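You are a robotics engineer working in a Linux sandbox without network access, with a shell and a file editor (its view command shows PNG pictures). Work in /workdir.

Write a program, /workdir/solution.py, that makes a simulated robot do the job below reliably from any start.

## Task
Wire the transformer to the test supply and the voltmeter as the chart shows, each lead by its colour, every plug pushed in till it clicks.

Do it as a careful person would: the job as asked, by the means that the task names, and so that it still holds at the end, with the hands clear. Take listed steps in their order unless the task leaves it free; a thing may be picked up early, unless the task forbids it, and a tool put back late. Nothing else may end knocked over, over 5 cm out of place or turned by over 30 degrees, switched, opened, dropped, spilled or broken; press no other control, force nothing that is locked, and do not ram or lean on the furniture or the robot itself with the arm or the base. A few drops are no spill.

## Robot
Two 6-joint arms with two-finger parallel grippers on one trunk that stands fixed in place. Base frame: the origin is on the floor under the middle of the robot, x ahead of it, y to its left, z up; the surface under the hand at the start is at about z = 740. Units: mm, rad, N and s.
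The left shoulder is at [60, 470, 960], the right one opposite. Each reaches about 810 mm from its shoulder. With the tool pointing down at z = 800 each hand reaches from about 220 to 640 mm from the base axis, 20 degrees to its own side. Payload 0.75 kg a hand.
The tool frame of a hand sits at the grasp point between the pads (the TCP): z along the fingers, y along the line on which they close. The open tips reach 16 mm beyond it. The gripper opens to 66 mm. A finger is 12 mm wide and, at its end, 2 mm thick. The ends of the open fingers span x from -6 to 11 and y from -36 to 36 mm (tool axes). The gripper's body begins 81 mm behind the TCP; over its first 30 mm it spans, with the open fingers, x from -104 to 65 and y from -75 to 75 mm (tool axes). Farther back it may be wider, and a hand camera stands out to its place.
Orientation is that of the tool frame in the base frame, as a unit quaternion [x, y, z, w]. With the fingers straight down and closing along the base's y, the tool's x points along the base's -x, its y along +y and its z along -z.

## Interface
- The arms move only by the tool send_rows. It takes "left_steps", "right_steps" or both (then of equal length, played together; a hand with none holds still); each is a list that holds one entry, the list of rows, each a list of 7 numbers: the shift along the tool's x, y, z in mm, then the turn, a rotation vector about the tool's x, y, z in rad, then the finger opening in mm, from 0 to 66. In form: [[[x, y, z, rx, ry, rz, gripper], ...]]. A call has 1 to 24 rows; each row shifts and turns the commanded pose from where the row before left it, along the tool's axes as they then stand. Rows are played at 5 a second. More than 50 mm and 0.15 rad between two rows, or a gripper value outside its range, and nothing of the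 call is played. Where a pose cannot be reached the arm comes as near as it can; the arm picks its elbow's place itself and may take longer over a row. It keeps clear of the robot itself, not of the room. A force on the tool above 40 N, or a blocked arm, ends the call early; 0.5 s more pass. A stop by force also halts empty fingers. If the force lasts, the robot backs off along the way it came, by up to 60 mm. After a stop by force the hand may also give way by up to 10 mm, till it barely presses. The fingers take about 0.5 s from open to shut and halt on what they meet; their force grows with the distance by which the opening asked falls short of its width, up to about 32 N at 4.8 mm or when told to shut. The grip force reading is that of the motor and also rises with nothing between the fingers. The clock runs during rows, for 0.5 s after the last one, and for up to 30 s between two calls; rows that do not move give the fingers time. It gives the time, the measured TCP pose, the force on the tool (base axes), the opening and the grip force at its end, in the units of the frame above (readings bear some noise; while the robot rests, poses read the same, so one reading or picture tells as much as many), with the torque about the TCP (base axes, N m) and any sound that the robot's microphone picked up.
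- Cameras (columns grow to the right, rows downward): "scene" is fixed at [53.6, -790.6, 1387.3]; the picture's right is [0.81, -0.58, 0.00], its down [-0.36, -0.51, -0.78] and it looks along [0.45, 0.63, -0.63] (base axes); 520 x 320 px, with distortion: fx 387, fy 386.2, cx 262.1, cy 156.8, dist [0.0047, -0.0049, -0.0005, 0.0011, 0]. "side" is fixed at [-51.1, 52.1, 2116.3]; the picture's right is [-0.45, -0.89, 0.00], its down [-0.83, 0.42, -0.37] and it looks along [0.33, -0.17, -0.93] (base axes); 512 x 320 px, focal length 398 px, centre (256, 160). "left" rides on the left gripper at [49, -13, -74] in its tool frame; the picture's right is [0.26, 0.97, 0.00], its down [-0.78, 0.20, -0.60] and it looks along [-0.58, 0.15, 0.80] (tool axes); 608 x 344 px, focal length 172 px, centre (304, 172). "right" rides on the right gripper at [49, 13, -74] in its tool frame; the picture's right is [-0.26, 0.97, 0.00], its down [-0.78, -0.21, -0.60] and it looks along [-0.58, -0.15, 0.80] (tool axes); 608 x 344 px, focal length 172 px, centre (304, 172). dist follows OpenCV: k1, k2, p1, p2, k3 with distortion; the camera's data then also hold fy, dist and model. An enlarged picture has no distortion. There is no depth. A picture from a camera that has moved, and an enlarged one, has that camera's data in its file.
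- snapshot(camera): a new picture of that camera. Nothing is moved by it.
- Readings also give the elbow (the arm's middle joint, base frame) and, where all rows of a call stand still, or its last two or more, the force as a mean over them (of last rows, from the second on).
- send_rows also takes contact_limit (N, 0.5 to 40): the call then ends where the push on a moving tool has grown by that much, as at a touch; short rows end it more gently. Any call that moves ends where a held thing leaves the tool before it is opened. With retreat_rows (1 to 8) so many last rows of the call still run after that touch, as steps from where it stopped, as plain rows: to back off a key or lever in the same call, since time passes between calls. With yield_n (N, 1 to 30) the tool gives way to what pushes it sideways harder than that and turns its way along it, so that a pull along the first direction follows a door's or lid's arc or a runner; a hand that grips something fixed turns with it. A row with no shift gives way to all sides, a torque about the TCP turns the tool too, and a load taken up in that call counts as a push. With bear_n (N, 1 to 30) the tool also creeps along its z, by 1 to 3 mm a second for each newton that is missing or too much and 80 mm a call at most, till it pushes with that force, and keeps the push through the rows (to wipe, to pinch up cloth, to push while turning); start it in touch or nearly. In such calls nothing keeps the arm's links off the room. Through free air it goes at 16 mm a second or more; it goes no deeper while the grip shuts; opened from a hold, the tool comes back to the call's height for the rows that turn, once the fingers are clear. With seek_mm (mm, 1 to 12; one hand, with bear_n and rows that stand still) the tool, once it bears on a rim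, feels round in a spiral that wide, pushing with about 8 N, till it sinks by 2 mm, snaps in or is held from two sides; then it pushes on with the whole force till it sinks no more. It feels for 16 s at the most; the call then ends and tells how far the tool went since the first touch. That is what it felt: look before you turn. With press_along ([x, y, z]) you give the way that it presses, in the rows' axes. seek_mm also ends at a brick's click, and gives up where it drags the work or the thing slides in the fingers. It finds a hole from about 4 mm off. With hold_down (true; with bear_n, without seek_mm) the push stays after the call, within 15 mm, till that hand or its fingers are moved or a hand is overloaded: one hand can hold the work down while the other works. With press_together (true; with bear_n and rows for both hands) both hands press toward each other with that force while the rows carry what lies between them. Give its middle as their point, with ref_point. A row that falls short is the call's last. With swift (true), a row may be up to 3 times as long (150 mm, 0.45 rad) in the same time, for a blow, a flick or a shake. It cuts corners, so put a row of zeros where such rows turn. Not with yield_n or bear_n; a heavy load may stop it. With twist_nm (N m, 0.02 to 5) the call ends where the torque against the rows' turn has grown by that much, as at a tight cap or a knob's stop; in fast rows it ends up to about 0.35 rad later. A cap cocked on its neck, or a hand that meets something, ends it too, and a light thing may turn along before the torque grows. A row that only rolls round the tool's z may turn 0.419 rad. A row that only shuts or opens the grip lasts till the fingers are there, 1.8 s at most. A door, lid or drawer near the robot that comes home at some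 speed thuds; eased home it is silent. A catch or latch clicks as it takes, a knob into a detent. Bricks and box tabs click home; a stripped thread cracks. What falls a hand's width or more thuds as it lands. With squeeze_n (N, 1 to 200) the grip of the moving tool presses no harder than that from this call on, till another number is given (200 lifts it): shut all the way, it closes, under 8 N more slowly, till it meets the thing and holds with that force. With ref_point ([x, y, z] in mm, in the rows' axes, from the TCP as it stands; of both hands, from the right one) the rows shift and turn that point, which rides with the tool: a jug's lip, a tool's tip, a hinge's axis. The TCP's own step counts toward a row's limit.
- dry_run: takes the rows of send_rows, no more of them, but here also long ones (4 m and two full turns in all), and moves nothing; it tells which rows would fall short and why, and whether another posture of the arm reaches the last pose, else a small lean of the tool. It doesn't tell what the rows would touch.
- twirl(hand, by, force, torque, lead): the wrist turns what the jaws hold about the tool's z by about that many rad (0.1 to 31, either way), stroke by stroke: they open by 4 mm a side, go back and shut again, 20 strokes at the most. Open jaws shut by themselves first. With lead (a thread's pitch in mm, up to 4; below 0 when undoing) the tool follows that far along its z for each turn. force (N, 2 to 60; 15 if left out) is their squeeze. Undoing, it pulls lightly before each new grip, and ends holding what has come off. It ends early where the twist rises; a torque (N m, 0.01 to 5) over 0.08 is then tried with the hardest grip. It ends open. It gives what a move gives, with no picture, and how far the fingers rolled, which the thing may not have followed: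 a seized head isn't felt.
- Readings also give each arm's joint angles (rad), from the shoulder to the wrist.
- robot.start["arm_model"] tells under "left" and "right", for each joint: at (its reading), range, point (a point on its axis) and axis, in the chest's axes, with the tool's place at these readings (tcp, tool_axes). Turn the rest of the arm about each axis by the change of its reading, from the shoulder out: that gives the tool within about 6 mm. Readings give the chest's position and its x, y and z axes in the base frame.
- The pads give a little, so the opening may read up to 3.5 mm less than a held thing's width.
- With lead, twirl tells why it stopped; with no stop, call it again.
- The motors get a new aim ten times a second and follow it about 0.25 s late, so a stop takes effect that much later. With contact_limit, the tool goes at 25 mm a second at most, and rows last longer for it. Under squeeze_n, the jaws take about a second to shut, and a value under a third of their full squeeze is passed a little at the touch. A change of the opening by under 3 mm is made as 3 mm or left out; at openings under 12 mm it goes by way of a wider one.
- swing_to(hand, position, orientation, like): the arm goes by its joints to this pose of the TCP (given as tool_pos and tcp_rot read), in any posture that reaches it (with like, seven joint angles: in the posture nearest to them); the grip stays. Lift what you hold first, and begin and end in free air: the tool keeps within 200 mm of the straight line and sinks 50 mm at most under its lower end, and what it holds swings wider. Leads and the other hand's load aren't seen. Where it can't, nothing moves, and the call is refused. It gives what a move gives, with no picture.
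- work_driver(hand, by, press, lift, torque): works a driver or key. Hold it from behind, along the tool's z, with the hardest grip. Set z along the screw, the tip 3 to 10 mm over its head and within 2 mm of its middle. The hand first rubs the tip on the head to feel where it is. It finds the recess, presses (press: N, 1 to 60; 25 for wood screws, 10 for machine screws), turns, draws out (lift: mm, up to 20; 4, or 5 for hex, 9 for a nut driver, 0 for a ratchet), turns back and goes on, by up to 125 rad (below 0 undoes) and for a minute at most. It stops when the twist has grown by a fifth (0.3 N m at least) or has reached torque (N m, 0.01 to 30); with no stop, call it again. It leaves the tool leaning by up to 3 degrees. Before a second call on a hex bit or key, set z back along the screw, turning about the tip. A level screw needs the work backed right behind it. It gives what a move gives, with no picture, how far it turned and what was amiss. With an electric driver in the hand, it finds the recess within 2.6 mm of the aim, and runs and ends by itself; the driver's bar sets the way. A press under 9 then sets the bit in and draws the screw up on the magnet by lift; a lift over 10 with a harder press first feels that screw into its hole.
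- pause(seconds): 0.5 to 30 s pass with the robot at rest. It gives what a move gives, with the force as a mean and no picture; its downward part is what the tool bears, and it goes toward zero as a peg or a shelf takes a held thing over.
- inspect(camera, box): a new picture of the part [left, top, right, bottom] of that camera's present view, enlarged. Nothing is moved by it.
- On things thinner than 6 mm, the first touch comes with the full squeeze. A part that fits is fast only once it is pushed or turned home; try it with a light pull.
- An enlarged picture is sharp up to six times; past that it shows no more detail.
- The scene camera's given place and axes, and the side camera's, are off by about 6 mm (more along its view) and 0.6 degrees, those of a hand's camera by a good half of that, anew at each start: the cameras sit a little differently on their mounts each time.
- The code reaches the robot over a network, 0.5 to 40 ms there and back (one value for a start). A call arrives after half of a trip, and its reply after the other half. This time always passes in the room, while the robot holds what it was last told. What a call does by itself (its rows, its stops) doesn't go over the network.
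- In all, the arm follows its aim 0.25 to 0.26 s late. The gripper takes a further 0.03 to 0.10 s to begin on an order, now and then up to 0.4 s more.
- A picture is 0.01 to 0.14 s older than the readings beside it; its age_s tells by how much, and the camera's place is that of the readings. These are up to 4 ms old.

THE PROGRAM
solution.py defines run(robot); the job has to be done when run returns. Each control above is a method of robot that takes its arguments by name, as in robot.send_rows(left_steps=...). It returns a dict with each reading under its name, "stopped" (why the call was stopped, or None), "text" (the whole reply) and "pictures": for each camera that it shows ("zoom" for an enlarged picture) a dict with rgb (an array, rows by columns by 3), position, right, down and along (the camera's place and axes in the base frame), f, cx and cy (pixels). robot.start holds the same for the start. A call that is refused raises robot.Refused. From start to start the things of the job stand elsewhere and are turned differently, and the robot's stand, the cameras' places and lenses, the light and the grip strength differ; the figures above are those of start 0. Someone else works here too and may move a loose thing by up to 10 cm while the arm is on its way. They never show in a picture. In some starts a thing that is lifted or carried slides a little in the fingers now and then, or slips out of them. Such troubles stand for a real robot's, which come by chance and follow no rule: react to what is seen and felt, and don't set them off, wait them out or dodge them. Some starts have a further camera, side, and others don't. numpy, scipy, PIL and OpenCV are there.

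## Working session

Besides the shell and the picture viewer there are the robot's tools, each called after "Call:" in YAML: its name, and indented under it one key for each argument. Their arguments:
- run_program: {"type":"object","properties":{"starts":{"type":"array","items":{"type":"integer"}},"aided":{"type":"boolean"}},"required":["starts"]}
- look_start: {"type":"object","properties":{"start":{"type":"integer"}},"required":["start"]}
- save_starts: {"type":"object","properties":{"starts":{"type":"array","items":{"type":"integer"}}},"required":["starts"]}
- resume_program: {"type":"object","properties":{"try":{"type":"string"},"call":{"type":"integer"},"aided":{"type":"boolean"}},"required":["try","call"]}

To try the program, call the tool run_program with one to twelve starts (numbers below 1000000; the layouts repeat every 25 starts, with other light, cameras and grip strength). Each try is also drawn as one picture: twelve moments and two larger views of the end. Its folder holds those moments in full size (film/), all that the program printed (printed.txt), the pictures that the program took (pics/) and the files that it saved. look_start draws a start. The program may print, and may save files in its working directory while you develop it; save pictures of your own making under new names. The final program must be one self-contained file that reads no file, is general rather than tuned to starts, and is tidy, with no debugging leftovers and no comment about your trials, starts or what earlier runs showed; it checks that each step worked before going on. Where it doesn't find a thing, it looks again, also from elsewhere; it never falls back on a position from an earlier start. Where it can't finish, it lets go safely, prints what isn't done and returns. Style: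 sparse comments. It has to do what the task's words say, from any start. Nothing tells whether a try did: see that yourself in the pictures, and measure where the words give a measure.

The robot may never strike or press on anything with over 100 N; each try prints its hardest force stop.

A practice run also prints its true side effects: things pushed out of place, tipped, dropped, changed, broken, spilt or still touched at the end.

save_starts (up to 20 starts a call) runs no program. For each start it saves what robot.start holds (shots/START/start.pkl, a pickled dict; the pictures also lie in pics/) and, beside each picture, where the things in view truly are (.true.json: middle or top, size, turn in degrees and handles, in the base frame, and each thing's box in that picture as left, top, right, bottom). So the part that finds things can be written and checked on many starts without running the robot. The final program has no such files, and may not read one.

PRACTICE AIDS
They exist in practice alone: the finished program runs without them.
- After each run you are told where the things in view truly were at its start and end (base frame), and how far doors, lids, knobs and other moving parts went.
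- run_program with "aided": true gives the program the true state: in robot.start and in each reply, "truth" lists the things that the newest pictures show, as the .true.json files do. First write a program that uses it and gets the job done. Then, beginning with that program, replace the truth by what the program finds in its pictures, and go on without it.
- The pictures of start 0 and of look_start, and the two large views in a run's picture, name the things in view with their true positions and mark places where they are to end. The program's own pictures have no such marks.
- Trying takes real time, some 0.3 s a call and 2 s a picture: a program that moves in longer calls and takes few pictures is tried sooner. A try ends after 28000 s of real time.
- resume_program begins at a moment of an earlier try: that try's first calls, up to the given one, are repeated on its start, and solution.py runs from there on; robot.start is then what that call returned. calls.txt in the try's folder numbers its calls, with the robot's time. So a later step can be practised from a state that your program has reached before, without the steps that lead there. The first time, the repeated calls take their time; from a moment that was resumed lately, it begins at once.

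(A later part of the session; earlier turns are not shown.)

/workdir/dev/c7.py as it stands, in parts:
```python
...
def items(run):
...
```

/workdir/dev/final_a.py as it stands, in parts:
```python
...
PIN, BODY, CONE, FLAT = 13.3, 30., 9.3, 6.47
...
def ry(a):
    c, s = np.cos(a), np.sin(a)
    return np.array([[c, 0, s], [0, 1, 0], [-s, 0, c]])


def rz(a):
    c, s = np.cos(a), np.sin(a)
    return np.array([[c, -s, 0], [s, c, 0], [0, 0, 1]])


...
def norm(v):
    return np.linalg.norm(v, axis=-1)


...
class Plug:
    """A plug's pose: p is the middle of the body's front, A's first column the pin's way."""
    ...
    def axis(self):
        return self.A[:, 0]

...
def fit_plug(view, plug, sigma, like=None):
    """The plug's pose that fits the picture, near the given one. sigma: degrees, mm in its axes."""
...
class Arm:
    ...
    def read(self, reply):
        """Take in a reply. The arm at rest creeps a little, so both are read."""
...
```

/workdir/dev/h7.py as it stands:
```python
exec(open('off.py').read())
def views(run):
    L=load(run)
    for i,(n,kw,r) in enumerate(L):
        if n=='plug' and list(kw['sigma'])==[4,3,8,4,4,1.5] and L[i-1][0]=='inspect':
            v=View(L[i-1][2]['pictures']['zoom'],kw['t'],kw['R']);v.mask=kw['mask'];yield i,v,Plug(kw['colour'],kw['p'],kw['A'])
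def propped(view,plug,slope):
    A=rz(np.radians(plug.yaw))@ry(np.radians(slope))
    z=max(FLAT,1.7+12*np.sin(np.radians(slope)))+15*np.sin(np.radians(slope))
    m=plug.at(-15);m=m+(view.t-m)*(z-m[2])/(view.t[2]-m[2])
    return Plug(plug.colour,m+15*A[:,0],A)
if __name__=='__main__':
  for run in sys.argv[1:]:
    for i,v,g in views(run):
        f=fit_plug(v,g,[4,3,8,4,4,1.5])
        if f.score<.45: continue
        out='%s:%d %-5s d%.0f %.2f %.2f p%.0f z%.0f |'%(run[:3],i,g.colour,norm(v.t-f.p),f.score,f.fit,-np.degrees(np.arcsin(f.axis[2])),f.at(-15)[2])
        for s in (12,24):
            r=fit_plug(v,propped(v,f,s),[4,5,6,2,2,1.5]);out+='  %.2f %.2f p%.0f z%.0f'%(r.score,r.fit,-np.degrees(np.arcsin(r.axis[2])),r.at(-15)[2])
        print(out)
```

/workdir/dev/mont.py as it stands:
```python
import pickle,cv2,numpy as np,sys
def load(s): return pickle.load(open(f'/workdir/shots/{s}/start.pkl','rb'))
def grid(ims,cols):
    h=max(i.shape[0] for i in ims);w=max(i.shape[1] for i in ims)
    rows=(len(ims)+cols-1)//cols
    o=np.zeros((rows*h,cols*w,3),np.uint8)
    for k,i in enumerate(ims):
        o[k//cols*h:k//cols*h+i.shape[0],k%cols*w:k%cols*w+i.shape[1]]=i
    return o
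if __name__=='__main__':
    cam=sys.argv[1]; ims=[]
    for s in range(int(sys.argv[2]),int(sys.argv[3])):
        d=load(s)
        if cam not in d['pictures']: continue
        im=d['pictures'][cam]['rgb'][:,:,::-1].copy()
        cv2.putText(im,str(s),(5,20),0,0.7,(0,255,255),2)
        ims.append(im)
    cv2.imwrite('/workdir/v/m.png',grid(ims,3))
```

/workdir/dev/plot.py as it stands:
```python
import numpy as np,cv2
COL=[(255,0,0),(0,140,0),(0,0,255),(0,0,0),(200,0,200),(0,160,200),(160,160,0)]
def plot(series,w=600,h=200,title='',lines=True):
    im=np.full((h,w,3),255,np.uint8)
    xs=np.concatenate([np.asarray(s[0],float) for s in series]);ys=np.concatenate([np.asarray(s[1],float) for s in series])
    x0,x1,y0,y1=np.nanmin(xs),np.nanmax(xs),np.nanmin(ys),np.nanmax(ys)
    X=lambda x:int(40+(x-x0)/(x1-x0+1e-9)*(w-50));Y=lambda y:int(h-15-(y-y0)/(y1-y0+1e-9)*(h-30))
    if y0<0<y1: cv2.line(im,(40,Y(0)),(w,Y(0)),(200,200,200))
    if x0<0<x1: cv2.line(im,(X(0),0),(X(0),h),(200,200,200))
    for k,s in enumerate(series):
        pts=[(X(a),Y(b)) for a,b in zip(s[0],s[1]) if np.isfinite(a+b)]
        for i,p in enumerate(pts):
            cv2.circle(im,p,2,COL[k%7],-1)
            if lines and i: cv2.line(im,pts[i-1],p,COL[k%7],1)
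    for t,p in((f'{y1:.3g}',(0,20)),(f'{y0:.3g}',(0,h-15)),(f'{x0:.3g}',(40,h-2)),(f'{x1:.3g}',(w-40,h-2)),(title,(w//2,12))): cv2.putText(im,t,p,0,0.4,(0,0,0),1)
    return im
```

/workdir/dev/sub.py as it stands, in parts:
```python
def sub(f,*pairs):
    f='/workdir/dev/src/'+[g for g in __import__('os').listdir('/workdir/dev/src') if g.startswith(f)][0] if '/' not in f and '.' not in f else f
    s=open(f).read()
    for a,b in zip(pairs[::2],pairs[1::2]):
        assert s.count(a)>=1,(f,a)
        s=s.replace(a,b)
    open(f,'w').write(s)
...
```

```bash
cd /workdir; sed -n 451,881p dev/src/s6_job.py
```

```text
                (15, True), (30, True), (0, True), (-10, False), (10, False), (25, False))):
            point, options = thing.at(place), []
            free = on_map(clutter, point)[0]
            price = 3 * ramp(free, 16, 5) + 4 * self.missed(point) + 1.5 * (not forward)
            price += 2 * plug.crowd if thing is plug else 1.5 + (-place - 50) / 50 + 4 * ramp(free, 20, 10)
            for skew in (0, -20, 20, -35, 35) if thing is plug else (0, -25, 25, -45, 45):
                grasp = Grasp(arm, tilt, skew, place, forward)
                way = grasp.approach(thing, boxes, 3)
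                if way:
                    options.append((price + way[1] + .03 * abs(skew) + grasp.obstruction(thing, cords), thing, grasp))
            holds += sorted(options, key=lambda o: o[0])[:1]
        return sorted(holds, key=lambda h: h[0])

    def swerving(self, plug, spot):
        """The cost of moving a plug by its cord: it trails best straight back, and not across its twin."""
        cost = abs((spot.p - plug.p) @ plug.A[:, 1]) / 60
        for twin in self.loose[plug.colour]:
            if twin is not plug:
                before, after = (np.array([plug.at(-40), spot.at(-30)]) - twin.p) @ twin.A[:, 1]
                cost += 3 * ramp(np.sign(before) * after, 45, 15)
        return cost

    def relocation(self, plug, socket, holds):
        """The best way to lay the plug where it can be taken for its socket: (cost, what is held, grasp, spot)."""
        best, holds = (np.inf,), [hold for hold in holds if hold[2].place > -115][:40]
        for cost, spot in self.spots(plug) if holds else ():
            if cost + holds[0][0] > min(best[0] - 1, 16):
                break
            costs = [self.direct(spot.moved(np.array([0, 0, turn, 0, 0, 0])), socket)[0] for turn in (-.4, 0, .4)]
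            cost += np.inf if costs[1] == np.inf else np.minimum(costs, 9).mean()
            for price, thing, grasp in holds:
                price += grasp.by_cord * self.swerving(plug, spot)
                way = self.laying(grasp, grasp.held(), spot, 4) if cost + price < best[0] else None
                if way and cost + price + way[0] < best[0]:
                    best = cost + price + way[0], thing, grasp, spot
        return best

    def tug(self, holds):
        """The best way to pull a plug into the open by its cord: (cost, what is held, grasp, spot)."""
        best, cords = (np.inf,), self.hanging()
        base = 12 if any(price < 4 and not grasp.by_cord for price, _, grasp in holds) else 8
        for (price, thing, grasp), along, length in itertools.product(holds, (1.5, .5), (90, 60)):
            point = thing.at(grasp.place) - length * unit(X + along * thing.axis)
            if grasp.by_cord and price + base < best[0] and point[0] > -235:
                A = thing.A @ rz(np.radians(grasp.skew))
                spot = Plug(thing.colour, point - grasp.place * A[:, 0], A)
                way = self.laying(grasp, grasp.held(), spot, 4)
                cost = price + base + (90 - length) / 30 + (way[0] if way else np.inf)
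                cost += grasp.square().obstruction(spot, cords)
                if cost < best[0]:
                    best = cost, thing, grasp, spot
        return best

    # handling

    def pick(self, plug, grasp):
        """Take a lying plug, or its cord. The fingers come down shut, so that no cord gets between them."""
        arm = grasp.arm
        for _ in range(3):
            way = grasp.approach(plug, self.boxes(), 0)
            if not way:
                raise Trouble(f'the {plug.colour} plug is out of reach')
            arm.grip = 50.
            self.go(arm, way[0])
            if grasp.by_cord:
                self.map_table(arm)
            seen = onto_cord(self.cords[plug.colour], plug, grasp.place) if grasp.by_cord else self.examine(arm, plug)
            if not seen or seen.axis @ plug.axis < 0:
                self.misses.append(plug.at(grasp.place))
                raise Trouble(f'the {plug.colour} plug is not where it was')
            shift, plug = norm(seen.at(PIN) - plug.at(PIN)) + norm(seen.at(-BODY) - plug.at(-BODY)), seen
            if shift < 20:
                break
        p, R = grasp.pose(plug)
        self.misses.append(plug.at(grasp.place))
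        arm.fingers(0)
        snug = plug.crowd > .15
        for k, height in enumerate((34, 17, 13, 12.5, 7, 2, 0) if snug else (34, 24, 18, 17, 8, 2, 0)):
            if k == 3:
                arm.fingers(21 + abs(grasp.skew) / 4 if snug else grasp.opening)
            arm.line(p + height * R[:, 2] / R[2, 2], R, 10)
            lag = arm.pose()[0][2] - p[2] - height
            if height == 0 or lag > 6: print('  down', height, (arm.pose()[0] - p).round(1), arm.force)  # DEV
            if arm.reply['stopped'] or lag > (8 if height else 4):
                raise Trouble(f'the fingers do not get down to the {plug.colour} plug')
        arm.fingers(0)
        if not grasp.gaps[0] < arm.gap < grasp.gaps[1]:
            raise Trouble(f'the fingers shut to {arm.gap:.1f} mm, not on the {plug.colour} lead')
        self.grasp, self.held = grasp, grasp.held(plug.colour)
        now = self.carried()
        self.held = Plug(plug.colour, np.r_[now.p[:2], FLAT], rz(np.radians(now.yaw))).into(*arm.pose())

    def check_grip(self):
        view = self.active.look(self.carried().at(-9), 170)
        view.mask = view.open
        if cord_in_grip(view, self.carried()):
            self.held = None
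            raise Trouble('another cord has got between the fingers')
        self.look_at_held(view, [3, .3, 2, 3, .7, .3])

    def lift(self, plug):
        self.loose[plug.colour].remove(plug)
        self.withdraw(self.active)
        self.check(self.active)
        self.misses.pop()

    def release(self):
        arm, self.held = self.active, None
        arm.relax()
        arm.fingers(22)
        self.withdraw(arm)
        self.shaken |= bool(arm.reply['stopped'])

    def put_down(self, spot):
        arm = self.active
        way = self.laying(self.grasp, self.held, spot, 0)
        if not way:
            raise Trouble('the plug cannot be laid down there')
        _, q, (p, R) = way
        self.go(arm, q)
        for height in (15, 4, 0):
            arm.line(p + height * Z, R, 10)
            self.check(arm)
            if arm.pose()[0][2] > p[2] + height + 8:
                break
        self.loose[spot.colour].append(spot)
        self.laid.append(spot)
        self.release()

    def relocate(self, plug, socket):
        """Move a plug that is hard to take. Returns whether a way was found."""
        for dx, dy in ((-70, 0), (0, -130), (0, 130)):
            self.scan(plug.at(-15) + [dx, dy, 0])
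        holds = self.holds_on(plug)
        best = min(self.relocation(plug, socket, holds), self.tug(holds), key=lambda o: o[0])
        if best[0] == np.inf:
            return False
        _, thing, grasp, spot = best
        print(' relocate %.1f' % best[0], grasp.arm.side, grasp.tilt, grasp.skew, grasp.forward, grasp.place, thing.at(grasp.place), round(thing.yaw), '->', spot.p, len(self.robot.log))  # DEV
        self.pick(thing, grasp)
        self.lift(plug)
        self.put_down(spot)
        return True

    def aim_at(self, seat):
        """The plug's axes for going into the socket, and the posture at the stand-off."""
        ways = insertions(self.active, self.held, seat, self.boxes(), 1)
        if not ways:
            raise Trouble('the plug, as it is held, cannot be brought to its socket')
        return ways[0][1:]

    def bring(self, seat, A, gap, speed=8):
        """Move the pin's tip to this distance before the hole."""
        self.active.line(*holding(self.held, seat.at(-PIN - gap), A), speed)
        self.check(self.active)

    def present(self, seat):
        """Carry the plug before its socket, with the other hand looking on."""
        arm = self.active
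        A, q = self.aim_at(seat)
        above = arm.nearest(*holding(self.held, seat.at(-62) + 16 * Z, A), q)
        self.go(arm, above if above is not None and self.room(arm, above, self.boxes()) > 0 else q)
        if not self.from_above([2, 4, .8, 3, .3, 1]):
            raise Trouble(f'what the fingers hold does not look like the {seat.colour} plug')
        self.bring(seat, A, 33, 15)
        if not any(self.watch(seat, back) for back in (75, 105, 50)):
            raise Trouble('the other hand cannot look on')

    def locate(self, seat):
        """See with both cameras how the plug lies in the fingers. Where the side view is poor, take another."""
        for back in (None, 105, 50, 85):
            if back is None or self.watch(seat, back):
                seen = self.from_beside([2, 8, .5, 2.5, .3, 2], seat)
                if not self.from_above([2, .2, .8, .3, .8, .15], seat):
                    break
                if seen:
                    return
                print('  another view')  # DEV
        raise Trouble('the plug is not seen to lie in the fingers as it should')

    def line_up(self, seat):
        """Bring the pin's tip just before the hole. Returns the plug's axes."""
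        for _ in range(3):
            self.locate(seat)
            A, _ = self.aim_at(seat)
            start = (seat.p - self.carried().at(PIN)) @ seat.axis
            for gap in (24, 15, 8):
                if gap < start or gap == 15:
                    self.bring(seat, A, gap)
            self.from_beside([1, 3, .3, 1, .1, 1], seat)
            for gap in (5, 3, 2, 1, 1):
                self.bring(seat, A, gap)
                now = self.carried().into(seat.p, seat.A)
                miss = now.at(PIN)
                if gap <= 3: print('  near', miss.round(1), np.degrees(now.axis[1:]).round(1))  # DEV
                if gap <= 3 and norm(miss[1:]) < .8 or miss[0] > -1:
                    break
            if norm(miss[1:]) < 1.4 and norm(now.axis[1:]) < .04:
                break
            self.active.line(self.active.pose()[0] - 22 * seat.axis, speed=8)
        return A

    def push(self, seat, A):
        """Push the plug straight in, harder where it halts, till it clicks or will go no farther.

        For the last stretch the elbow stands, since its friction would trip the force stop.
        """
        self.robot.check(self, 'push', seat, A); trace = []  # DEV
        arm, S = self.active, seat.A
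        trim, joints, force, last = np.zeros(6), np.ones(6), 0., None
        weight = np.array([1, 1, 1, 10, 100, 150])
        dip, ease, asked, shoulder = 0., 0., 0., None
        for k in range(70):
            now = self.carried().into(seat.p, S)
            depth = now.at(PIN)[0]
            inside = depth > 2.5
            halt = 0 if last is None else ramp(depth - last, 1., .2)
            force, last = force + 1.5 * halt, depth
            if arm.clicked or force > (36 if inside else 14) or depth > PIN + 4:
                break
            if depth > 7.5 or norm(arm.force) > 29:
                joints[2] = 0
                ease = np.clip(ease + (.003 if norm(arm.force) > 29 else -.0005), .003, .02)
            guide = now.at(-20 if inside else PIN)
            J = np.kron(np.eye(2), S.T) @ arm.jacobian(arm.q)
            J[:3] += np.cross(J[3:].T, guide - S.T @ (arm.pose()[0] - seat.p)).T
            M = J * weight[:, None] * joints
            solve = np.linalg.solve(M.T @ M + 30 * np.eye(6), M.T * weight)
            target = np.array([guide[0], inside * np.clip(guide[1], -1.5, 1.5), .3])
            error = np.r_[target - guide, rotvec(S.T @ A @ now.A.T)] * [1, 1, 1, joints[2], 1, 1]
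            trim = (trim + .25 * error) * [0, not inside, 0, joints[2], 1, 1]
            step = solve @ (error + [1.2 - .5 * halt, 0, 0, 0, 0, 0])
            step[1] -= .5 * halt * solve[1, 0]
            load = force * X + inside * halt * 4 * np.sin(k * np.pi / 2) * Y
            aim = (arm.q + arm.sag + step + PLAY * np.clip(step / 8e-4, -1, 1) + np.clip(solve @ trim, -.012, .012)
                   + load @ J[:3] / STIFFNESS)
            if shoulder is not None:
                moved = arm.q[1] - shoulder
                dip += np.clip(asked - moved, -.005, .005) + .002 * np.clip(asked / 8e-4, -1, 1) * (abs(moved) < 3e-4)
            aim[1:3] += dip, ease
            asked, shoulder = step[1], arm.q[1]
            played = arm.play(arm.spaced([aim]))
            tip = self.carried().into(seat.p, S).at(PIN); trace.append('%.0f:%.1f,%.1f,%.1f,%.0f' % (force, *tip, norm(arm.force)))  # DEV
            self.robot.note('push', q=arm.q, aim=arm.aim, tip=tip, force=force, F=arm.force, J=J, axis=self.carried().axis, E=self.robot.error(self.carried()))  # DEV
            if not played or arm.gap < 9:
                break
        print('  push', arm.clicked, arm.force, len(self.robot.log), ' '.join(trace), self.robot.error(self.carried()))  # DEV
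        self.shaken |= not arm.clicked or last > PIN + 1.5
        arm.relax()

    def accept(self, socket):
        self.seated.add(socket)
        self.clicked.add(socket)
        self.doubtful.discard(socket)
        self.costs = {}

    def leave(self, socket):
        """Let go of a plug in its socket. It may click only now, as the fingers' side load ends."""
        self.release()
        if not self.active.clicked:
            raise Trouble(f'the plug did not click into {socket}')
        self.accept(socket)

    def beside_hole(self, seat):
        """Whether the held plug is seen to have missed its socket."""
        seen = self.active.gap > 9 and self.from_beside([1, 10, .5, 2, .2, 2], seat)
        now = self.carried().into(seat.p, seat.A)
        return seen and norm(now.at(-now.p[0])) > 3.5

    def insert(self, socket):
        arm, seat = self.active, self.bench.seat(socket)
        self.present(seat)
        arm.clicked = False
        for _ in range(2):
            self.robot.check(self, 'insert', socket)  # DEV
            A = self.line_up(seat)
            self.doubtful.add(socket)
            self.push(seat, A)
            depth = self.carried().into(seat.p, seat.A).at(PIN)[0]
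            if arm.clicked or depth > 4 and not self.beside_hole(seat):
                return self.leave(socket)
            self.check(arm)
            arm.line(arm.pose()[0] - (25 + depth) * seat.axis, speed=8, contact_limit=25)
            if arm.reply['stopped']:
                return self.leave(socket)
        raise Trouble(f'the plug did not go into {socket}')

    def press_home(self, socket, gap):
        """Take a fresh grip on a plug that stands part way in its socket, and push it in."""
        seat = self.bench.seat(socket)
        grasps = [Grasp(arm, tilt) for arm in self.arms for tilt in (30, 25, 35)]
        grasp = min(grasps, key=lambda g: self.insertion_cost(g, socket) + .04 * abs(g.tilt - 30)
                    + 2 * self.pressed.count((socket, g.arm)))
        arm, held = grasp.arm, grasp.held()
        self.pressed.append((socket, arm))
        ways = insertions(arm, held, seat, self.boxes(), 1)
        if not ways:
            raise Trouble(f'{socket} is out of reach')
        _, A, q = ways[0]
        p, R = holding(held, seat.at(-gap), A)
        back = unit(R[:, 2] + .3 * seat.axis)
        above = arm.nearest(p - 45 * back, R, q)
        if above is None:
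            raise Trouble(f'{socket} is out of reach')
        arm.grip = 50.
        self.go(arm, above)
        view = arm.look(seat.at(-18), 260)
        self.sight_past(arm, view, [socket])
        seen = self.standing(view, socket)
        gap = gap if seen is None else seen
        if socket in self.clicked and gap < 2:
            return self.accept(socket)
        p, R = holding(held, seat.at(-gap), A)
        arm.grip, arm.clicked = 22., False
        for away in (25, 10, 3, 0):
            arm.line(p - away * back, R, 10)
        arm.fingers(0)
        if not grasp.gaps[0] < arm.gap < grasp.gaps[1] + 1:
            raise Trouble(f'the fingers shut to {arm.gap:.1f} mm, not on the {seat.colour} plug')
        self.grasp, self.held = grasp, Plug(seat.colour, seat.at(-gap) - .5 * Z, A).into(*arm.pose())
        self.push(seat, A)
        self.leave(socket)

    def step(self, colour):
        self.robot.check(self, 'step', colour)  # DEV
        if self.shaken:
            self.find_transformer()
        for socket in self.doubtful.intersection(CHART[colour]):
            gap = self.survey([socket])[socket]
            if gap is not None:
                return self.press_home(socket, gap)
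            self.doubtful.discard(socket)
            self.clicked.discard(socket)
        self.find(colour)
        plug, socket, grasp = self.choose(colour)
        print(colour, plug.at(-13).round(), round(plug.yaw), 'c%.1f ->' % plug.crowd, socket, grasp and (grasp.arm.side, grasp.tilt, grasp.skew), 't', self.active.reply['time'], len(self.robot.log))  # DEV
        hard = grasp is None or self.missed(plug.at(-22)) % 3
        if not hard and self.tries[colour] < TRIES / 2:
            hard = grasp.obstruction(plug, self.hanging()) > 3.5
        if hard and self.relocate(plug, socket):
            return
        if grasp is None:
            raise Trouble(f'the {colour} plug cannot be brought within reach of {socket}')
        self.pick(plug, grasp)
        self.check_grip()
        self.lift(plug)
        self.insert(socket)

    def recover(self):
        """Lay down what is held and lift the open hand."""
        arm = self.active
        if self.held:
            now = self.carried()
            spots = [Plug(now.colour, np.array([min(now.p[0], -60), now.p[1], FLAT]), rz(np.radians(now.yaw)))]
            if not arm.reply['stopped']:
                spots = [spot for _, spot in self.spots(now)[:30]] + spots
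            try:
                self.put_down(next((s for s in spots if self.laying(self.grasp, self.held, s, 3)), spots[-1]))
            except (Trouble, self.robot.Refused):
                if self.held:
                    self.loose[now.colour].append(self.carried())
                    arm.line(arm.pose()[0] * [1, 1, 0] + 25 * Z, contact_limit=25)
                    self.release()
        if arm and arm.pose()[0][2] < 75:
            arm.fingers(max(26, arm.grip))
            self.withdraw(arm)

    def verify(self):
        """Look at every seated plug, and reopen the sockets whose plug has come out."""
        for arm in self.arms:
            arm.popped = False
        if self.shaken:
            self.find_transformer()
        for group in GROUPS:
            sockets = [socket for socket in group if socket in self.seated]
            for socket, gap in self.survey(sockets).items() if sockets else ():
                if gap is None or gap > 3:
                    print('REOPEN', socket, gap)  # DEV
                    self.seated.remove(socket)
                    self.doubtful.add(socket)

    def prepare(self):
        for arm in self.arms:
            arm.swing(PARK * [arm.sign, 1, 1, arm.sign, 1, arm.sign])
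        for arm in self.arms[::-1]:
            self.calibrate(arm)
            print(arm.side, len(arm.sightings), np.degrees(arm.cal[:6]), arm.cal[6:9], np.degrees(arm.cal[9:12]), arm.cal[12:])  # DEV
            for y in (90, 280):
                self.scan((-100, arm.sign * y), CHART, arm)

    def attempt(self, action, *args):
        """Returns whether the action went through; if not, says why and frees the hand."""
        try:
            action(*args)
            return True
        except (Trouble, self.robot.Refused, ValueError, cv2.error) as trouble:
            print('setback:', trouble)
            print('  at', len(self.robot.log), '' if isinstance(trouble, Trouble) else 'EXC ' + __import__('traceback').format_exc()[-700:])  # DEV
            self.troubles = getattr(self, 'troubles', 0) + 1  # DEV
            if action != self.recover:
                self.attempt(self.recover)
            return False

    def wire(self):
        for _ in range(3):
            while colours := [c for c in CHART if self.open_sockets(c) and self.tries[c] < TRIES]:
                colour = self.next_lead(colours)
                self.tries[colour] += 1
                self.attempt(self.step, colour)
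                if any(arm.popped for arm in self.arms):
                    self.attempt(self.verify)
                if getattr(self, 'troubles', 0) > 8: return  # DEV
            seated = len(self.seated)
            if self.attempt(self.verify) and len(self.seated) == seated:
                return

    def work(self):
        if any(self.attempt(self.prepare) for _ in range(2)):
            self.wire()
        for arm in self.arms:
            self.attempt(self.park, arm)
        for socket, colour in WANTED.items():
            if socket not in self.seated:
                print(f'not done: the {colour} plug is not seen to be home in {socket}')
        if len(self.seated) == len(WANTED):
            print('done: all ten plugs clicked home')
        print('time', self.arms[0].reply['time'], self.arms[1].reply['time'])  # DEV


def run(robot):
    Job(robot).work()
```

```bash
cd /workdir; ls runs | tail -20; cat runs/041_start33311/printed.txt; echo; cat runs/044*/printed.txt | cut -c1-220 | head -120; cat dev/devlib.py
```

```text
040_start2213
040_start2214
040_start2215
040_start2217
040_start2218
041_start33300
041_start33304
041_start33305
041_start33307
041_start33309
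041_start33311
041_start33315
041_start33318
041_start33319
041_start33320
041_start33321
041_start33323
042_start33311
043_start33311
044_start33311
setback: the fingers do not get down to the blue plug
setback: the fingers shut to 3.1 mm, not on the blue lead
setback: another cord has got between the fingers
setback: the fingers shut to 0.0 mm, not on the blue lead
setback: the lead or the hand caught on something
setback: the fingers shut to 0.0 mm, not on the blue lead
setback: the blue plug is not where it was
setback: the fingers shut to 0.0 mm, not on the blue lead
setback: the lead or the hand caught on something
not done: the blue plug is not seen to be home in primary 0

right 10 [-0.33 -0.2   0.17  1.52  0.75 -2.35] [-516.59  102.62 -739.22] [0.05 0.17 0.12] [ 4.69 -3.78 -5.64]
left 12 [-0.89  0.03 -0.28  1.87 -0.3  -1.51] [-520.42  102.11 -741.77] [-0.03  0.23  0.01] [ 1.13  0.94 -0.87]
  see blue [-32.8 250.8   6.6] 177 0.39 0.19 c0.0 E[-20.6  32.3 -41.4] y177 p1/0 53
  see blue [-67.1 299.7   6.5] -110 0.43 0.30 c0.0 E[ 1.9 -3.6 -5.5] y-173 p9/25 55
  see blue [-65.8 302.8   3.1] 63 0.99 0.66 c0.0 E[ 3.1 -0.9 -8.9] y-0 p-4/25 60
  see blue [-68.9 301.7   8.4] 60 0.99 0.55 c0.0 E[-0.  -2.  -3.6] y-3 p-1/25 66
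blue [-69. 302.   8.] 60 c0.0 -> primary 0 ('left', 30, -16) t 807.1 67
  see blue [-70.4 301.5   8.9] 58 0.94 0.53 c0.0 E[-1.5 -2.2 -3.1] y-5 p-1/25 69
  down 0 [ 1.  -1.6  1.2] [-9.2 10.3  6.1]
setback: the fingers shut to 0.0 mm, not on the blue lead
  at 80 
  see blue [-39.2 283.5   6.2] 46 0.99 0.49 c0.2 E[ 1.7 -2.2 -5.8] y-8 p-1/25 87
blue [-39. 283.   6.] 46 c0.2 -> primary 0 None t 828.7 88
 relocate 11.7 left 30 -45 True -114.3 [-108.12  241.18    6.54] -30 -> [-50.   340.     6.47] 97
  down 0 [ 0.4 -0.2  0.8] [-9.5  6.9  7.7]
  STOP 110 stopped in row 6 (left hand): the force on the tool passed its limit at 40 N (the readings are from after the stop); the commanded pose is now the measured one
setback: the lead or the hand caught on something
  at 111 
  transformer 175 178
  transformer at [-0.29 -0.11  0.  ] 0.0
  see blue [-35. 281.   6.] 7 0.84 0.37 c1.0 E[-1.2  1.5 -6. ] y-21 p0/24 126
blue [-35. 281.   6.] 7 c1.0 -> primary 0 ('left', 35, -8) t 875.0 127
  see blue [-30.9 278.3   3.6] 23 0.92 0.60 c0.1 E[ 2.9 -1.3 -8.4] y-5 p-6/24 129
  down 0 [-0.8 -3.1  1.7] [-17.4   8.   13.5]
setback: the fingers shut to 0.0 mm, not on the blue lead
  at 140 
  see blue [-41.6 300.6   6.3] 33 0.95 0.46 c0.0 E[ 0.2 -1.  -4.7] y-8 p2/23 147
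blue [-42. 301.   6.] 33 c0.0 -> primary 0 ('left', 35, -24) t 895.9 148
  see blue [-41.9 300.9   7.3] 36 0.94 0.54 c0.0 E[-0.1 -0.7 -3.7] y-5 p2/23 150
  down 0 [ 1.   1.1 -0.8] [-7.9  6.3  8. ]
setback: the fingers shut to 0.0 mm, not on the blue lead
  at 161 
  see blue [-21.6 281.2   3.8] 26 0.97 0.79 c0.0 E[ 1.3 -2.4 -7.2] y-5 p-5/23 168
blue [-22. 281.   4.] 26 c0.0 -> primary 0 None t 915.2 169
 relocate 12.8 left 30 -45 True -99.3 [-90.64 239.43   6.05] -19 -> [-75.   320.     6.47] 178
  down 0 [ 1.6 -0.2  3.7] [-9.7  9.8 14.6]
  STOP 191 stopped in row 4 (left hand): the held thing left the tool; the commanded pose is now the measured one
setback: the lead slipped out of the fingers
  at 192 
  transformer 187 189
  transformer at [ 0.01 -0.21  0.  ] 0.1
  see blue [-25.3 286.9   7.4] 24 0.84 0.69 c0.5 E[-1.5 -0.7 -2.6] y-17 p-1/16 202
blue [-25. 287.   7.] 24 c0.5 -> primary 0 None t 956.4 203
 relocate 14.6 left 15 -45 True -64.3 [-58.24 253.86   7.87] 53 -> [-100.    300.      6.47] 212
  down 0 [ 1.5 -0.5  1.5] [-11.6  10.3   6.8]
setback: the fingers shut to 0.0 mm, not on the blue lead
  at 228 
  see blue [-21.1 274.3   7. ] 25 0.93 0.97 c0.0 E[-0.2 -1.3 -2. ] y-11 p-8/13 235
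blue [-21. 274.   7.] 25 c0.0 -> primary 0 None t 990.2 236
 relocate 11.0 left 30 0 True -124.3 [-99.8  256.92  10.45] -76 -> [-131.01  201.97   10.45] 245
  down 0 [ 0.4 -0.4  0.8] [-10.1   6.5   8.2]
  STOP 259 stopped in row 3 (left hand): the force on the tool passed its limit at 40 N (the readings are from after the stop); the commanded pose is now the measured one
setback: the lead or the hand caught on something
  at 260 
  SHORT 270 time: 1037.4
  transformer 186 186
  transformer at [-0.1   0.01  0.  ] 0.0
  see blue [-26.9 278.9   7.3] 6 0.87 0.34 c0.9 E[-2.1 -0.6 -2.7] y-19 p-2/16 278
blue [-27. 279.   7.] 6 c0.9 -> primary 0 ('left', 35, -16) t 1042.4 279
 relocate 9.3 left 15 0 True -104.3 [-97.68 265.44   8.32] -78 -> [-75.   320.     6.47] 288
  down 0 [0.8 0.6 0.1] [-10.4   8.5   7.7]
  STOP 302 stopped in row 6 (left hand): the force on the tool passed its limit at 40 N (the readings are from after the stop); the commanded pose is now the measured one
setback: the lead or the hand caught on something
  at 303 
  transformer 184 186
  transformer at [-0.02 -0.14  0.  ] 0.0
  see blue [-32.9 276.9   7.9] 8 0.91 0.61 c0.0 E[-1.1 -0.7 -2.1] y-20 p-1/18 318
blue [-33. 277.   8.] 8 c0.0 -> primary 0 ('left', 35, -8) t 1092.4 319
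 relocate 9.4 left 15 0 True -109.3 [-104.11  266.58    8.28] -74 -> [-50.   340.     6.47] 328
  SHORT 328 time: 1105.5
  SHORT 329 time: 1106.5
  down 0 [ 0.4 -0.7  0.2] [ 0.2 -1.7  4.2]
  STOP 344 stopped in row 5 (left hand): the force on the tool passed its limit at 40 N (the readings are from after the stop); the commanded pose is now the measured one
setback: the lead or the hand caught on something
  at 345 
  SHORT 353 time: 1137.4
  transformer 170 170
  transformer at [-0.34  0.02  0.  ] 0.0
  see blue [-33.6 275.1   7.6] 1 0.93 0.50 c0.0 E[-0.8  0.6 -2.4] y-26 p-1/21 361
blue [-34. 275.   8.] 1 c0.0 -> primary 0 ('left', 35, 0) t 1142.9 362
 relocate 10.3 left 30 -25 True -84.3 [-98.62 253.12   7.97] 13 -> [-50.   340.     6.47] 371
  down 0 [ 1.  -1.   0.3] [-9.5  8.   9.7]
  STOP 385 stopped in row 4 (left hand): the force on the tool passed its limit at 40 N (the readings are from after the stop); the commanded pose is now the measured one
setback: the lead or the hand caught on something
  at 386 
  STOP 387 stopped in row 6 (left hand): the force on the tool passed its limit at 40 N (the readings are from after the stop); the commanded pose is now the measured one
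['primary 0']

































import pickle,time,io,zlib
class Tape:
    def __init__(s): s.n=0;s.f=open('log.bin','wb')
    def __len__(s): return s.n
    def append(s,e):
        s.n+=1;pickle.dump(zlib.compress(pickle.dumps(e),1),s.f);s.f.flush()
np.set_printoptions(precision=2,suppress=True,linewidth=220)
class Logged:
    def __init__(s,robot):
        s.robot=robot;s.start=robot.start;s.Refused=robot.Refused;s.log=[] if 'OFFLINE' in globals() else Tape();s.log.append(('start',{},dict(robot.start)));s.truth=robot.start.get('truth');s.calls=0;s.truth0=s.truth
    def __getattr__(s,name):
        def call(**kw):
            s.calls+=1;r=getattr(s.robot,name)(**kw);s.log.append((name,kw,dict(r)))
            if r.get('truth'): s.truth=r['truth']
            if r.get('heard') and r['heard']!='snap' or r.get('heard') and name!='send_rows': print('  HEARD',len(s.log)-1,name,r['heard'])
            if r.get('stopped'): print('  STOP',len(s.log)-1,r['stopped'][:200])
            elif 'as far as' in r.get('text',''): print('  SHORT',len(s.log)-1,r['text'][:12].replace('\n',' '))
            return r
        return call
    def error(s,plug):
        T=s.truth
        if not T: return ''
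        tr=[t for t in (s.truth0 or [])+T if 'transf' in t['name']]
        c=[t for t in T if t['name']==plug.colour+' plug']
        if not tr or not c: return ''
        o=np.array(tr[-1]['centre'])+[-68,-3.5,0];o[2]=740
        t=min(c,key=lambda t:norm(np.array(t['centre'])-o-plug.at(-13)))
        return 'E%s y%.0f p%.0f/%.0f'%((plug.at(-13.2)-np.array(t['centre'])+o).round(1),np.degrees(wrap(np.radians(plug.yaw-t['yaw']-90))),np.degrees(np.arcsin(plug.axis[2])),90-t['tilt'])
    def note(s,kind,**kw): s.log.append((kind,kw,None))
    def check(s,job,name,*args): s.log.append(('check',dict(name=name,calls=s.calls,truth=s.truth0,state=freeze((job,args),s)),None))
    def save(s): pass
def freeze(obj,robot):
    class P(pickle.Pickler):
        def persistent_id(p,o):
            if o is robot: return 'robot'
            if isinstance(o,type) and o.__name__ in('Job','Arm','Plug','Grasp','Edges','Bench'): return o.__name__
    f=io.BytesIO();P(f).dump(obj);return f.getvalue()
def thaw(kw,robot):
    class U(pickle.Unpickler):
        def persistent_load(u,k): return robot if k=='robot' else globals()[k]
    robot.truth0=kw['truth'];robot.calls=kw['calls']
    return U(io.BytesIO(kw['state'])).load()
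def run(robot):
    import traceback
    r=Logged(robot)
    try: main(r) if 'main' in globals() else Job(r).work()
    except Exception: print(traceback.format_exc()[-1500:])
    r.save();print('\n'*3000)
def entry(run,i):
    f=open(f'/workdir/runs/{run}/log.bin','rb')
    for _ in range(i): pickle.load(f)
    return pickle.loads(zlib.decompress(pickle.load(f)))
def true_plug(r,job,seat,cam):
    T=r.snapshot(camera=cam)['truth'];tr=[t for t in T if 'transf' in t['name']];c=[t for t in T if t['name']==seat.colour+' plug']
    o=np.array(tr[0]['centre']) if tr else None
    t=min(c,key=lambda t:abs(t['centre'][1]-(o[1]-3.5+seat.p[1])))
    return 'plug %s yaw %.1f tilt %.1f | tr %s %.1f'%((np.array(t['centre'])-o+[68,3.5-seat.p[1],4]).round(2),t['yaw'],t['tilt'],o.round(1),tr[0]['yaw'])
def resume(r,run,i):
    import os
    if os.path.exists(f'/workdir/runs/{run}/log.bin'): kw=entry(run,i)[1]
    else: kw=pickle.load(open(f'/workdir/runs/{run}/log.pkl','rb'))[i][1]
    job,args=thaw(kw,r);job.pressed=getattr(job,'pressed',[])
    return job,args
```

```bash
cd /workdir/dev; cat sub.py off.py h8.py | head -80; nproc; df -h /workdir | tail -1; ls ../runs | cut -c1-3 | uniq -c | tail -12
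```

```text
def sub(f,*pairs):
    f='/workdir/dev/src/'+[g for g in __import__('os').listdir('/workdir/dev/src') if g.startswith(f)][0] if '/' not in f and '.' not in f else f
    s=open(f).read()
    for a,b in zip(pairs[::2],pairs[1::2]):
        assert s.count(a)>=1,(f,a)
        s=s.replace(a,b)
    open(f,'w').write(s)
def between(f,a,b,new):
    f='/workdir/dev/src/'+[g for g in __import__('os').listdir('/workdir/dev/src') if g.startswith(f)][0]
    s=open(f).read();i=s.index(a);j=s.index(b,i) if b else len(s)
    open(f,'w').write(s[:i]+new+s[j:])
import glob,pickle,sys,time
for f in sorted(glob.glob('/workdir/dev/src/s*.py')): exec(compile(open(f).read(),f,'exec'))
from mont import grid
from plot import plot
np.set_printoptions(precision=2,suppress=True,linewidth=220)
OFFLINE=True
def load(run):
    import os,zlib
    if os.path.exists(f'/workdir/runs/{run}/log.pkl'): return pickle.load(open(f'/workdir/runs/{run}/log.pkl','rb'))
    L=[];f=open(f'/workdir/runs/{run}/log.bin','rb')
    try:
        while 1: L.append(pickle.loads(zlib.decompress(pickle.load(f))))
    except (EOFError,pickle.UnpicklingError): return L
class Fake:
    def __init__(s,L): s.start=L[0][2]
def lags(run):
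    L=load(run);A={h:Arm(Fake(L),h) for h in('left','right')};cmd={h:None for h in A};out=[]
    for i,(n,kw,r) in enumerate(L):
        if n=='swing_to': h=kw['hand'];cmd[h]=(np.array(kw['position']),Rotation.from_quat(kw['orientation']).as_matrix());dq=None
        elif n=='send_rows':
            h='left' if 'left_steps' in kw else 'right'
            if cmd[h] is None: A[h].read(r);continue
            p,R=cmd[h];hist=[(p,R)]
            for row in kw[h+'_steps'][0]: p=p+R@row[:3];R=R@rot(np.array(row[3:6]));hist.append((p,R))
            cmd[h]=(p,R)
        else: continue
        a=A[h];a.cal[:]=0;q0=a.q.copy();a.read(r)
        if r['stopped'] or 'as far' in r['text']: cmd[h]=None;continue
        aim=a.nearest(*cmd[h])
        if aim is None: continue
        out.append((i,n,h,a.q.copy(),a.q-q0,aim-a.q,np.array(r[h+'_force'])))
    return out
exec(open('h7.py').read().split("if __name__")[0])
import os,collections
H=collections.Counter()
for run in sorted(os.listdir('../runs')):
  if run[:3]==sys.argv[1]:
    for i,v,g in views(run):
        f=fit_plug(v,g,[4,3,8,4,4,1.5])
        if not f.plausible(): continue
        r=fit_plug(v,propped(v,f,15),[4,5,6,2,2,1.5]);p=-np.degrees(np.arcsin(r.axis[2]));H[int(p//3*3)]+=1
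        if p>8.5: print('%s:%d %-5s d%.0f %.2f %.2f p%.0f z%.0f | %.2f %.2f p%.0f z%.0f'%(run,i,g.colour,norm(v.t-f.p),f.score,f.fit,-np.degrees(np.arcsin(f.axis[2])),f.at(-15)[2],r.score,r.fit,p,r.at(-15)[2]))
print(sorted(H.items()))
2
/dev/vda        252G  4.1G   78G   5% /
     12 033
      1 034
      1 035
      1 036
      1 037
      1 038
     12 039
     12 040
     12 041
      1 042
      1 043
      1 044
```

```bash
cd /workdir/dev; python - <<'E'
from sub import sub
sub('s3','''    def at(self, s):
        return self.p''','''    @property
    def slope(self):
        """Degrees by which the pin points down."""
        return -np.degrees(np.arcsin(self.axis[2]))

    def at(self, s):
        return self.p''','''    def hull(self, radius''','''    def propped(self, eye, slope):
        """The plug that looks like this one from eye, but lies at this slope, as when its cord rides on another."""
        ends, rise = self.at(np.array([0, -BODY])), np.sin(np.radians(slope))
        heights = max(FLAT, 1.7 + 12 * rise) + np.array([0, BODY * rise])
        front, rear = ends + (eye - ends) * ((heights - ends[:, 2]) / (eye[2] - ends[:, 2]))[:, None]
        A = rz(np.arctan2(*(front - rear)[1::-1])) @ ry(np.radians(slope))
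        return Plug(self.colour, (front + rear + BODY * A[:, 0]) / 2, A)

    def hull(self, radius''')
E
cat > h9.py <<'E'
exec(open('h7.py').read().split("def propped")[0])
import os,collections
H=collections.Counter()
for run in sorted(os.listdir('../runs')):
  if run[:3] in sys.argv[2:]:
    for i,v,g in views(run):
        f=fit_plug(v,g,[4,3,8,4,4,1.5])
        if f.score<.45: continue
        if f.fit>.9 and sys.argv[1]!='all': H['good']+=1;continue
        r=fit_plug(v,f.propped(v.t,20),[4,5,5,2,2,1.5]);H[str(int(r.slope//3*3))]+=1
        if sys.argv[1]=='all' or r.slope>9 and r.fit>f.fit-.02: print('%s:%d %-5s d%.0f %.2f %.2f p%.0f z%.0f y%.0f| %.2f %.2f p%.0f z%.0f y%.0f'%(run,i,g.colour,norm(v.t-f.p),f.score,f.fit,f.slope,f.at(-15)[2],f.yaw,r.score,r.fit,r.slope,r.at(-15)[2],r.yaw))
print(sorted(H.items()))
E
python h9.py all 044; time python h9.py some 039 040
```

```text
044_start33311:60 blue  d237 0.99 0.66 p4 z3 y63| 0.84 0.93 p21 z13 y57
044_start33311:66 blue  d219 0.99 0.59 p1 z8 y60| 0.91 0.77 p22 z13 y56
044_start33311:69 blue  d167 0.94 0.53 p1 z9 y58| 0.75 0.79 p25 z13 y56
044_start33311:87 blue  d231 0.99 0.44 p0 z7 y46| 0.86 0.79 p22 z11 y39
044_start33311:126 blue  d252 0.84 0.37 p0 z6 y7| 0.66 0.50 p21 z11 y17
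044_start33311:129 blue  d175 0.92 0.57 p6 z4 y23| 0.78 0.55 p23 z14 y19
044_start33311:147 blue  d221 0.95 0.50 p-2 z6 y33| 0.91 0.66 p12 z12 y31
044_start33311:150 blue  d172 0.94 0.56 p-2 z7 y36| 0.86 0.49 p17 z11 y35
044_start33311:168 blue  d233 0.97 0.79 p5 z4 y26| 0.86 0.91 p19 z12 y23
044_start33311:202 blue  d261 0.84 0.69 p1 z7 y24| 0.69 0.76 p17 z13 y29
044_start33311:235 blue  d228 0.93 0.97 p8 z7 y25| 0.87 0.95 p15 z12 y23
044_start33311:278 blue  d259 0.86 0.45 p12 z7 y10| 0.83 0.41 p16 z11 y11
044_start33311:318 blue  d238 0.91 0.61 p1 z8 y8| 0.75 0.75 p19 z12 y13
044_start33311:361 blue  d238 0.93 0.50 p1 z8 y1| 0.80 0.78 p17 z12 y6
[('12', 1), ('15', 5), ('18', 2), ('21', 5), ('24', 1)]
039_start1100:27 brown d308 0.78 0.25 p-3 z6 y-35| 0.68 0.37 p18 z11 y-8
039_start1100:159 brown d166 0.80 0.76 p-4 z6 y-37| 0.74 0.78 p10 z10 y-38
039_start1101:33 black d283 0.93 0.47 p1 z7 y23| 0.96 0.47 p20 z11 y5
039_start1101:263 green d221 0.66 0.37 p-0 z7 y19| 0.64 0.35 p29 z13 y14
039_start1101:270 green d220 0.65 0.68 p-2 z7 y18| 0.66 0.75 p13 z13 y20
039_start1101:846 black d223 0.74 0.71 p-3 z7 y23| 0.68 0.72 p11 z11 y28
039_start1107:27 brown d362 0.96 0.67 p-2 z8 y-40| 0.98 0.84 p21 z12 y-9
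039_start1107:70 blue  d298 0.80 0.79 p-0 z8 y-12| 0.80 0.84 p13 z10 y2
039_start1110:25 brown d282 0.78 0.31 p-1 z6 y-22| 0.76 0.42 p16 z11 y-7
039_start1110:31 black d285 0.91 0.39 p1 z5 y27| 0.89 0.52 p20 z12 y11
039_start1110:82 green d166 0.93 0.80 p-1 z7 y-24| 0.83 0.80 p12 z10 y-25
039_start1110:547 blue  d218 0.99 0.85 p-3 z7 y14| 0.87 0.85 p16 z13 y11
039_start1111:35 black d306 0.90 0.34 p-7 z6 y32| 0.86 0.48 p20 z12 y3
039_start1111:37 black d262 0.65 0.40 p-3 z6 y31| 0.61 0.58 p19 z12 y12
039_start1111:605 blue  d220 0.47 0.20 p0 z6 y58| 0.46 0.21 p20 z12 y54
039_start1111:614 blue  d214 0.49 0.29 p-0 z6 y58| 0.47 0.39 p19 z12 y57
039_start1111:623 blue  d259 0.56 0.10 p-0 z7 y43| 0.48 0.45 p21 z12 y33
039_start1111:627 blue  d209 0.46 0.09 p-0 z6 y119| 0.43 0.10 p20 z11 y118
039_start1116:25 brown d289 0.95 0.64 p-2 z7 y21| 0.76 0.93 p11 z10 y30
039_start1116:70 green d213 0.93 0.58 p0 z8 y20| 0.97 0.56 p12 z14 y16
039_start1116:75 blue  d211 0.81 0.73 p-1 z6 y-5| 0.82 0.74 p14 z9 y-5
039_start1119:350 blue  d214 1.00 0.63 p-3 z8 y-42| 0.92 0.75 p14 z13 y-40
039_start1120:964 red   d220 0.73 0.54 p-0 z8 y-13| 0.72 0.59 p15 z13 y-11
039_start1122:82 blue  d281 0.50 0.90 p0 z7 y-34| 0.44 0.90 p16 z12 y-23
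039_start1122:571 blue  d275 0.97 0.83 p1 z5 y19| 0.89 0.84 p12 z10 y17
039_start1123:32 black d305 0.83 0.33 p-1 z6 y17| 0.85 0.48 p22 z12 y-7
039_start1123:292 blue  d216 0.48 0.22 p-0 z7 y22| 0.44 0.23 p21 z11 y20
039_start1123:486 green d231 0.96 0.86 p1 z6 y10| 0.91 0.93 p9 z9 y13
039_start1124:37 red   d237 0.99 0.80 p-0 z7 y9| 0.98 0.79 p9 z9 y6
039_start1124:248 green d226 0.51 0.13 p1 z6 y19| 0.46 0.22 p16 z12 y25
040_start2202:25 brown d319 0.84 0.71 p-0 z9 y-21| 0.86 0.71 p10 z12 y-9
040_start2202:35 black d281 0.67 0.73 p-3 z7 y-20| 0.66 0.73 p12 z11 y-32
040_start2202:768 black d228 0.66 0.58 p-1 z7 y84| 0.65 0.58 p15 z10 y82
040_start2203:336 green d171 0.92 0.70 p-2 z8 y-36| 0.80 0.73 p14 z12 y-37
040_start2203:786 black d222 0.62 0.28 p1 z7 y172| 0.62 0.31 p38 z10 y169
040_start2205:33 black d271 0.98 0.41 p-1 z5 y25| 0.98 0.40 p20 z14 y11
040_start2206:79 brown d230 0.91 0.79 p-0 z6 y-20| 0.85 0.86 p11 z9 y-24
040_start2208:25 brown d276 0.47 0.29 p-2 z7 y-38| 0.46 0.47 p13 z13 y-18
040_start2208:64 brown d210 1.00 0.79 p-0 z6 y-21| 0.99 0.77 p12 z8 y-21
040_start2209:25 brown d315 0.95 0.72 p-2 z8 y-21| 0.97 0.90 p10 z12 y-7
040_start2209:66 blue  d337 0.58 0.07 p-0 z6 y20| 0.58 0.15 p22 z13 y41
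040_start2212:27 brown d325 1.00 0.87 p-1 z7 y-35| 1.00 0.96 p15 z11 y-17
040_start2212:541 green d225 0.99 0.80 p-3 z7 y-38| 0.94 0.91 p11 z14 y-36
040_start2214:25 green d346 0.90 0.80 p-1 z7 y-5| 0.80 0.83 p14 z12 y13
040_start2214:33 red   d221 1.00 0.78 p-3 z8 y7| 0.98 0.78 p12 z12 y8
040_start2214:70 blue  d325 0.86 0.67 p-4 z10 y-7| 0.82 0.67 p10 z11 y9
040_start2214:690 red   d173 0.99 0.65 p-4 z7 y-33| 0.92 0.75 p10 z9 y-31
040_start2215:253 green d218 0.60 0.40 p-2 z7 y32| 0.51 0.56 p16 z12 y38
040_start2215:934 black d217 0.75 0.46 p-1 z7 y-169| 0.74 0.46 p15 z9 y-168
040_start2217:33 black d299 0.76 0.48 p-2 z7 y11| 0.80 0.52 p11 z12 y-2
040_start2217:44 black d250 0.86 0.81 p2 z6 y8| 0.81 0.83 p10 z11 y4
040_start2218:27 brown d300 0.78 0.38 p-2 z6 y-25| 0.74 0.38 p16 z12 y-8
040_start2218:29 green d239 0.95 0.84 p-3 z6 y8| 0.84 0.88 p10 z14 y10
040_start2218:277 blue  d230 0.98 0.76 p-1 z7 y79| 0.99 0.76 p14 z9 y73
040_start2218:282 blue  d169 0.97 0.78 p0 z7 y67| 0.89 0.78 p11 z10 y66
[('-3', 96), ('-6', 2), ('0', 72), ('12', 53), ('15', 36), ('18', 25), ('21', 8), ('24', 3), ('27', 2), ('3', 82), ('36', 1), ('6', 89), ('9', 66), ('good', 369)]
real	4m22.164s
user	4m19.571s
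sys	0m2.054s
```

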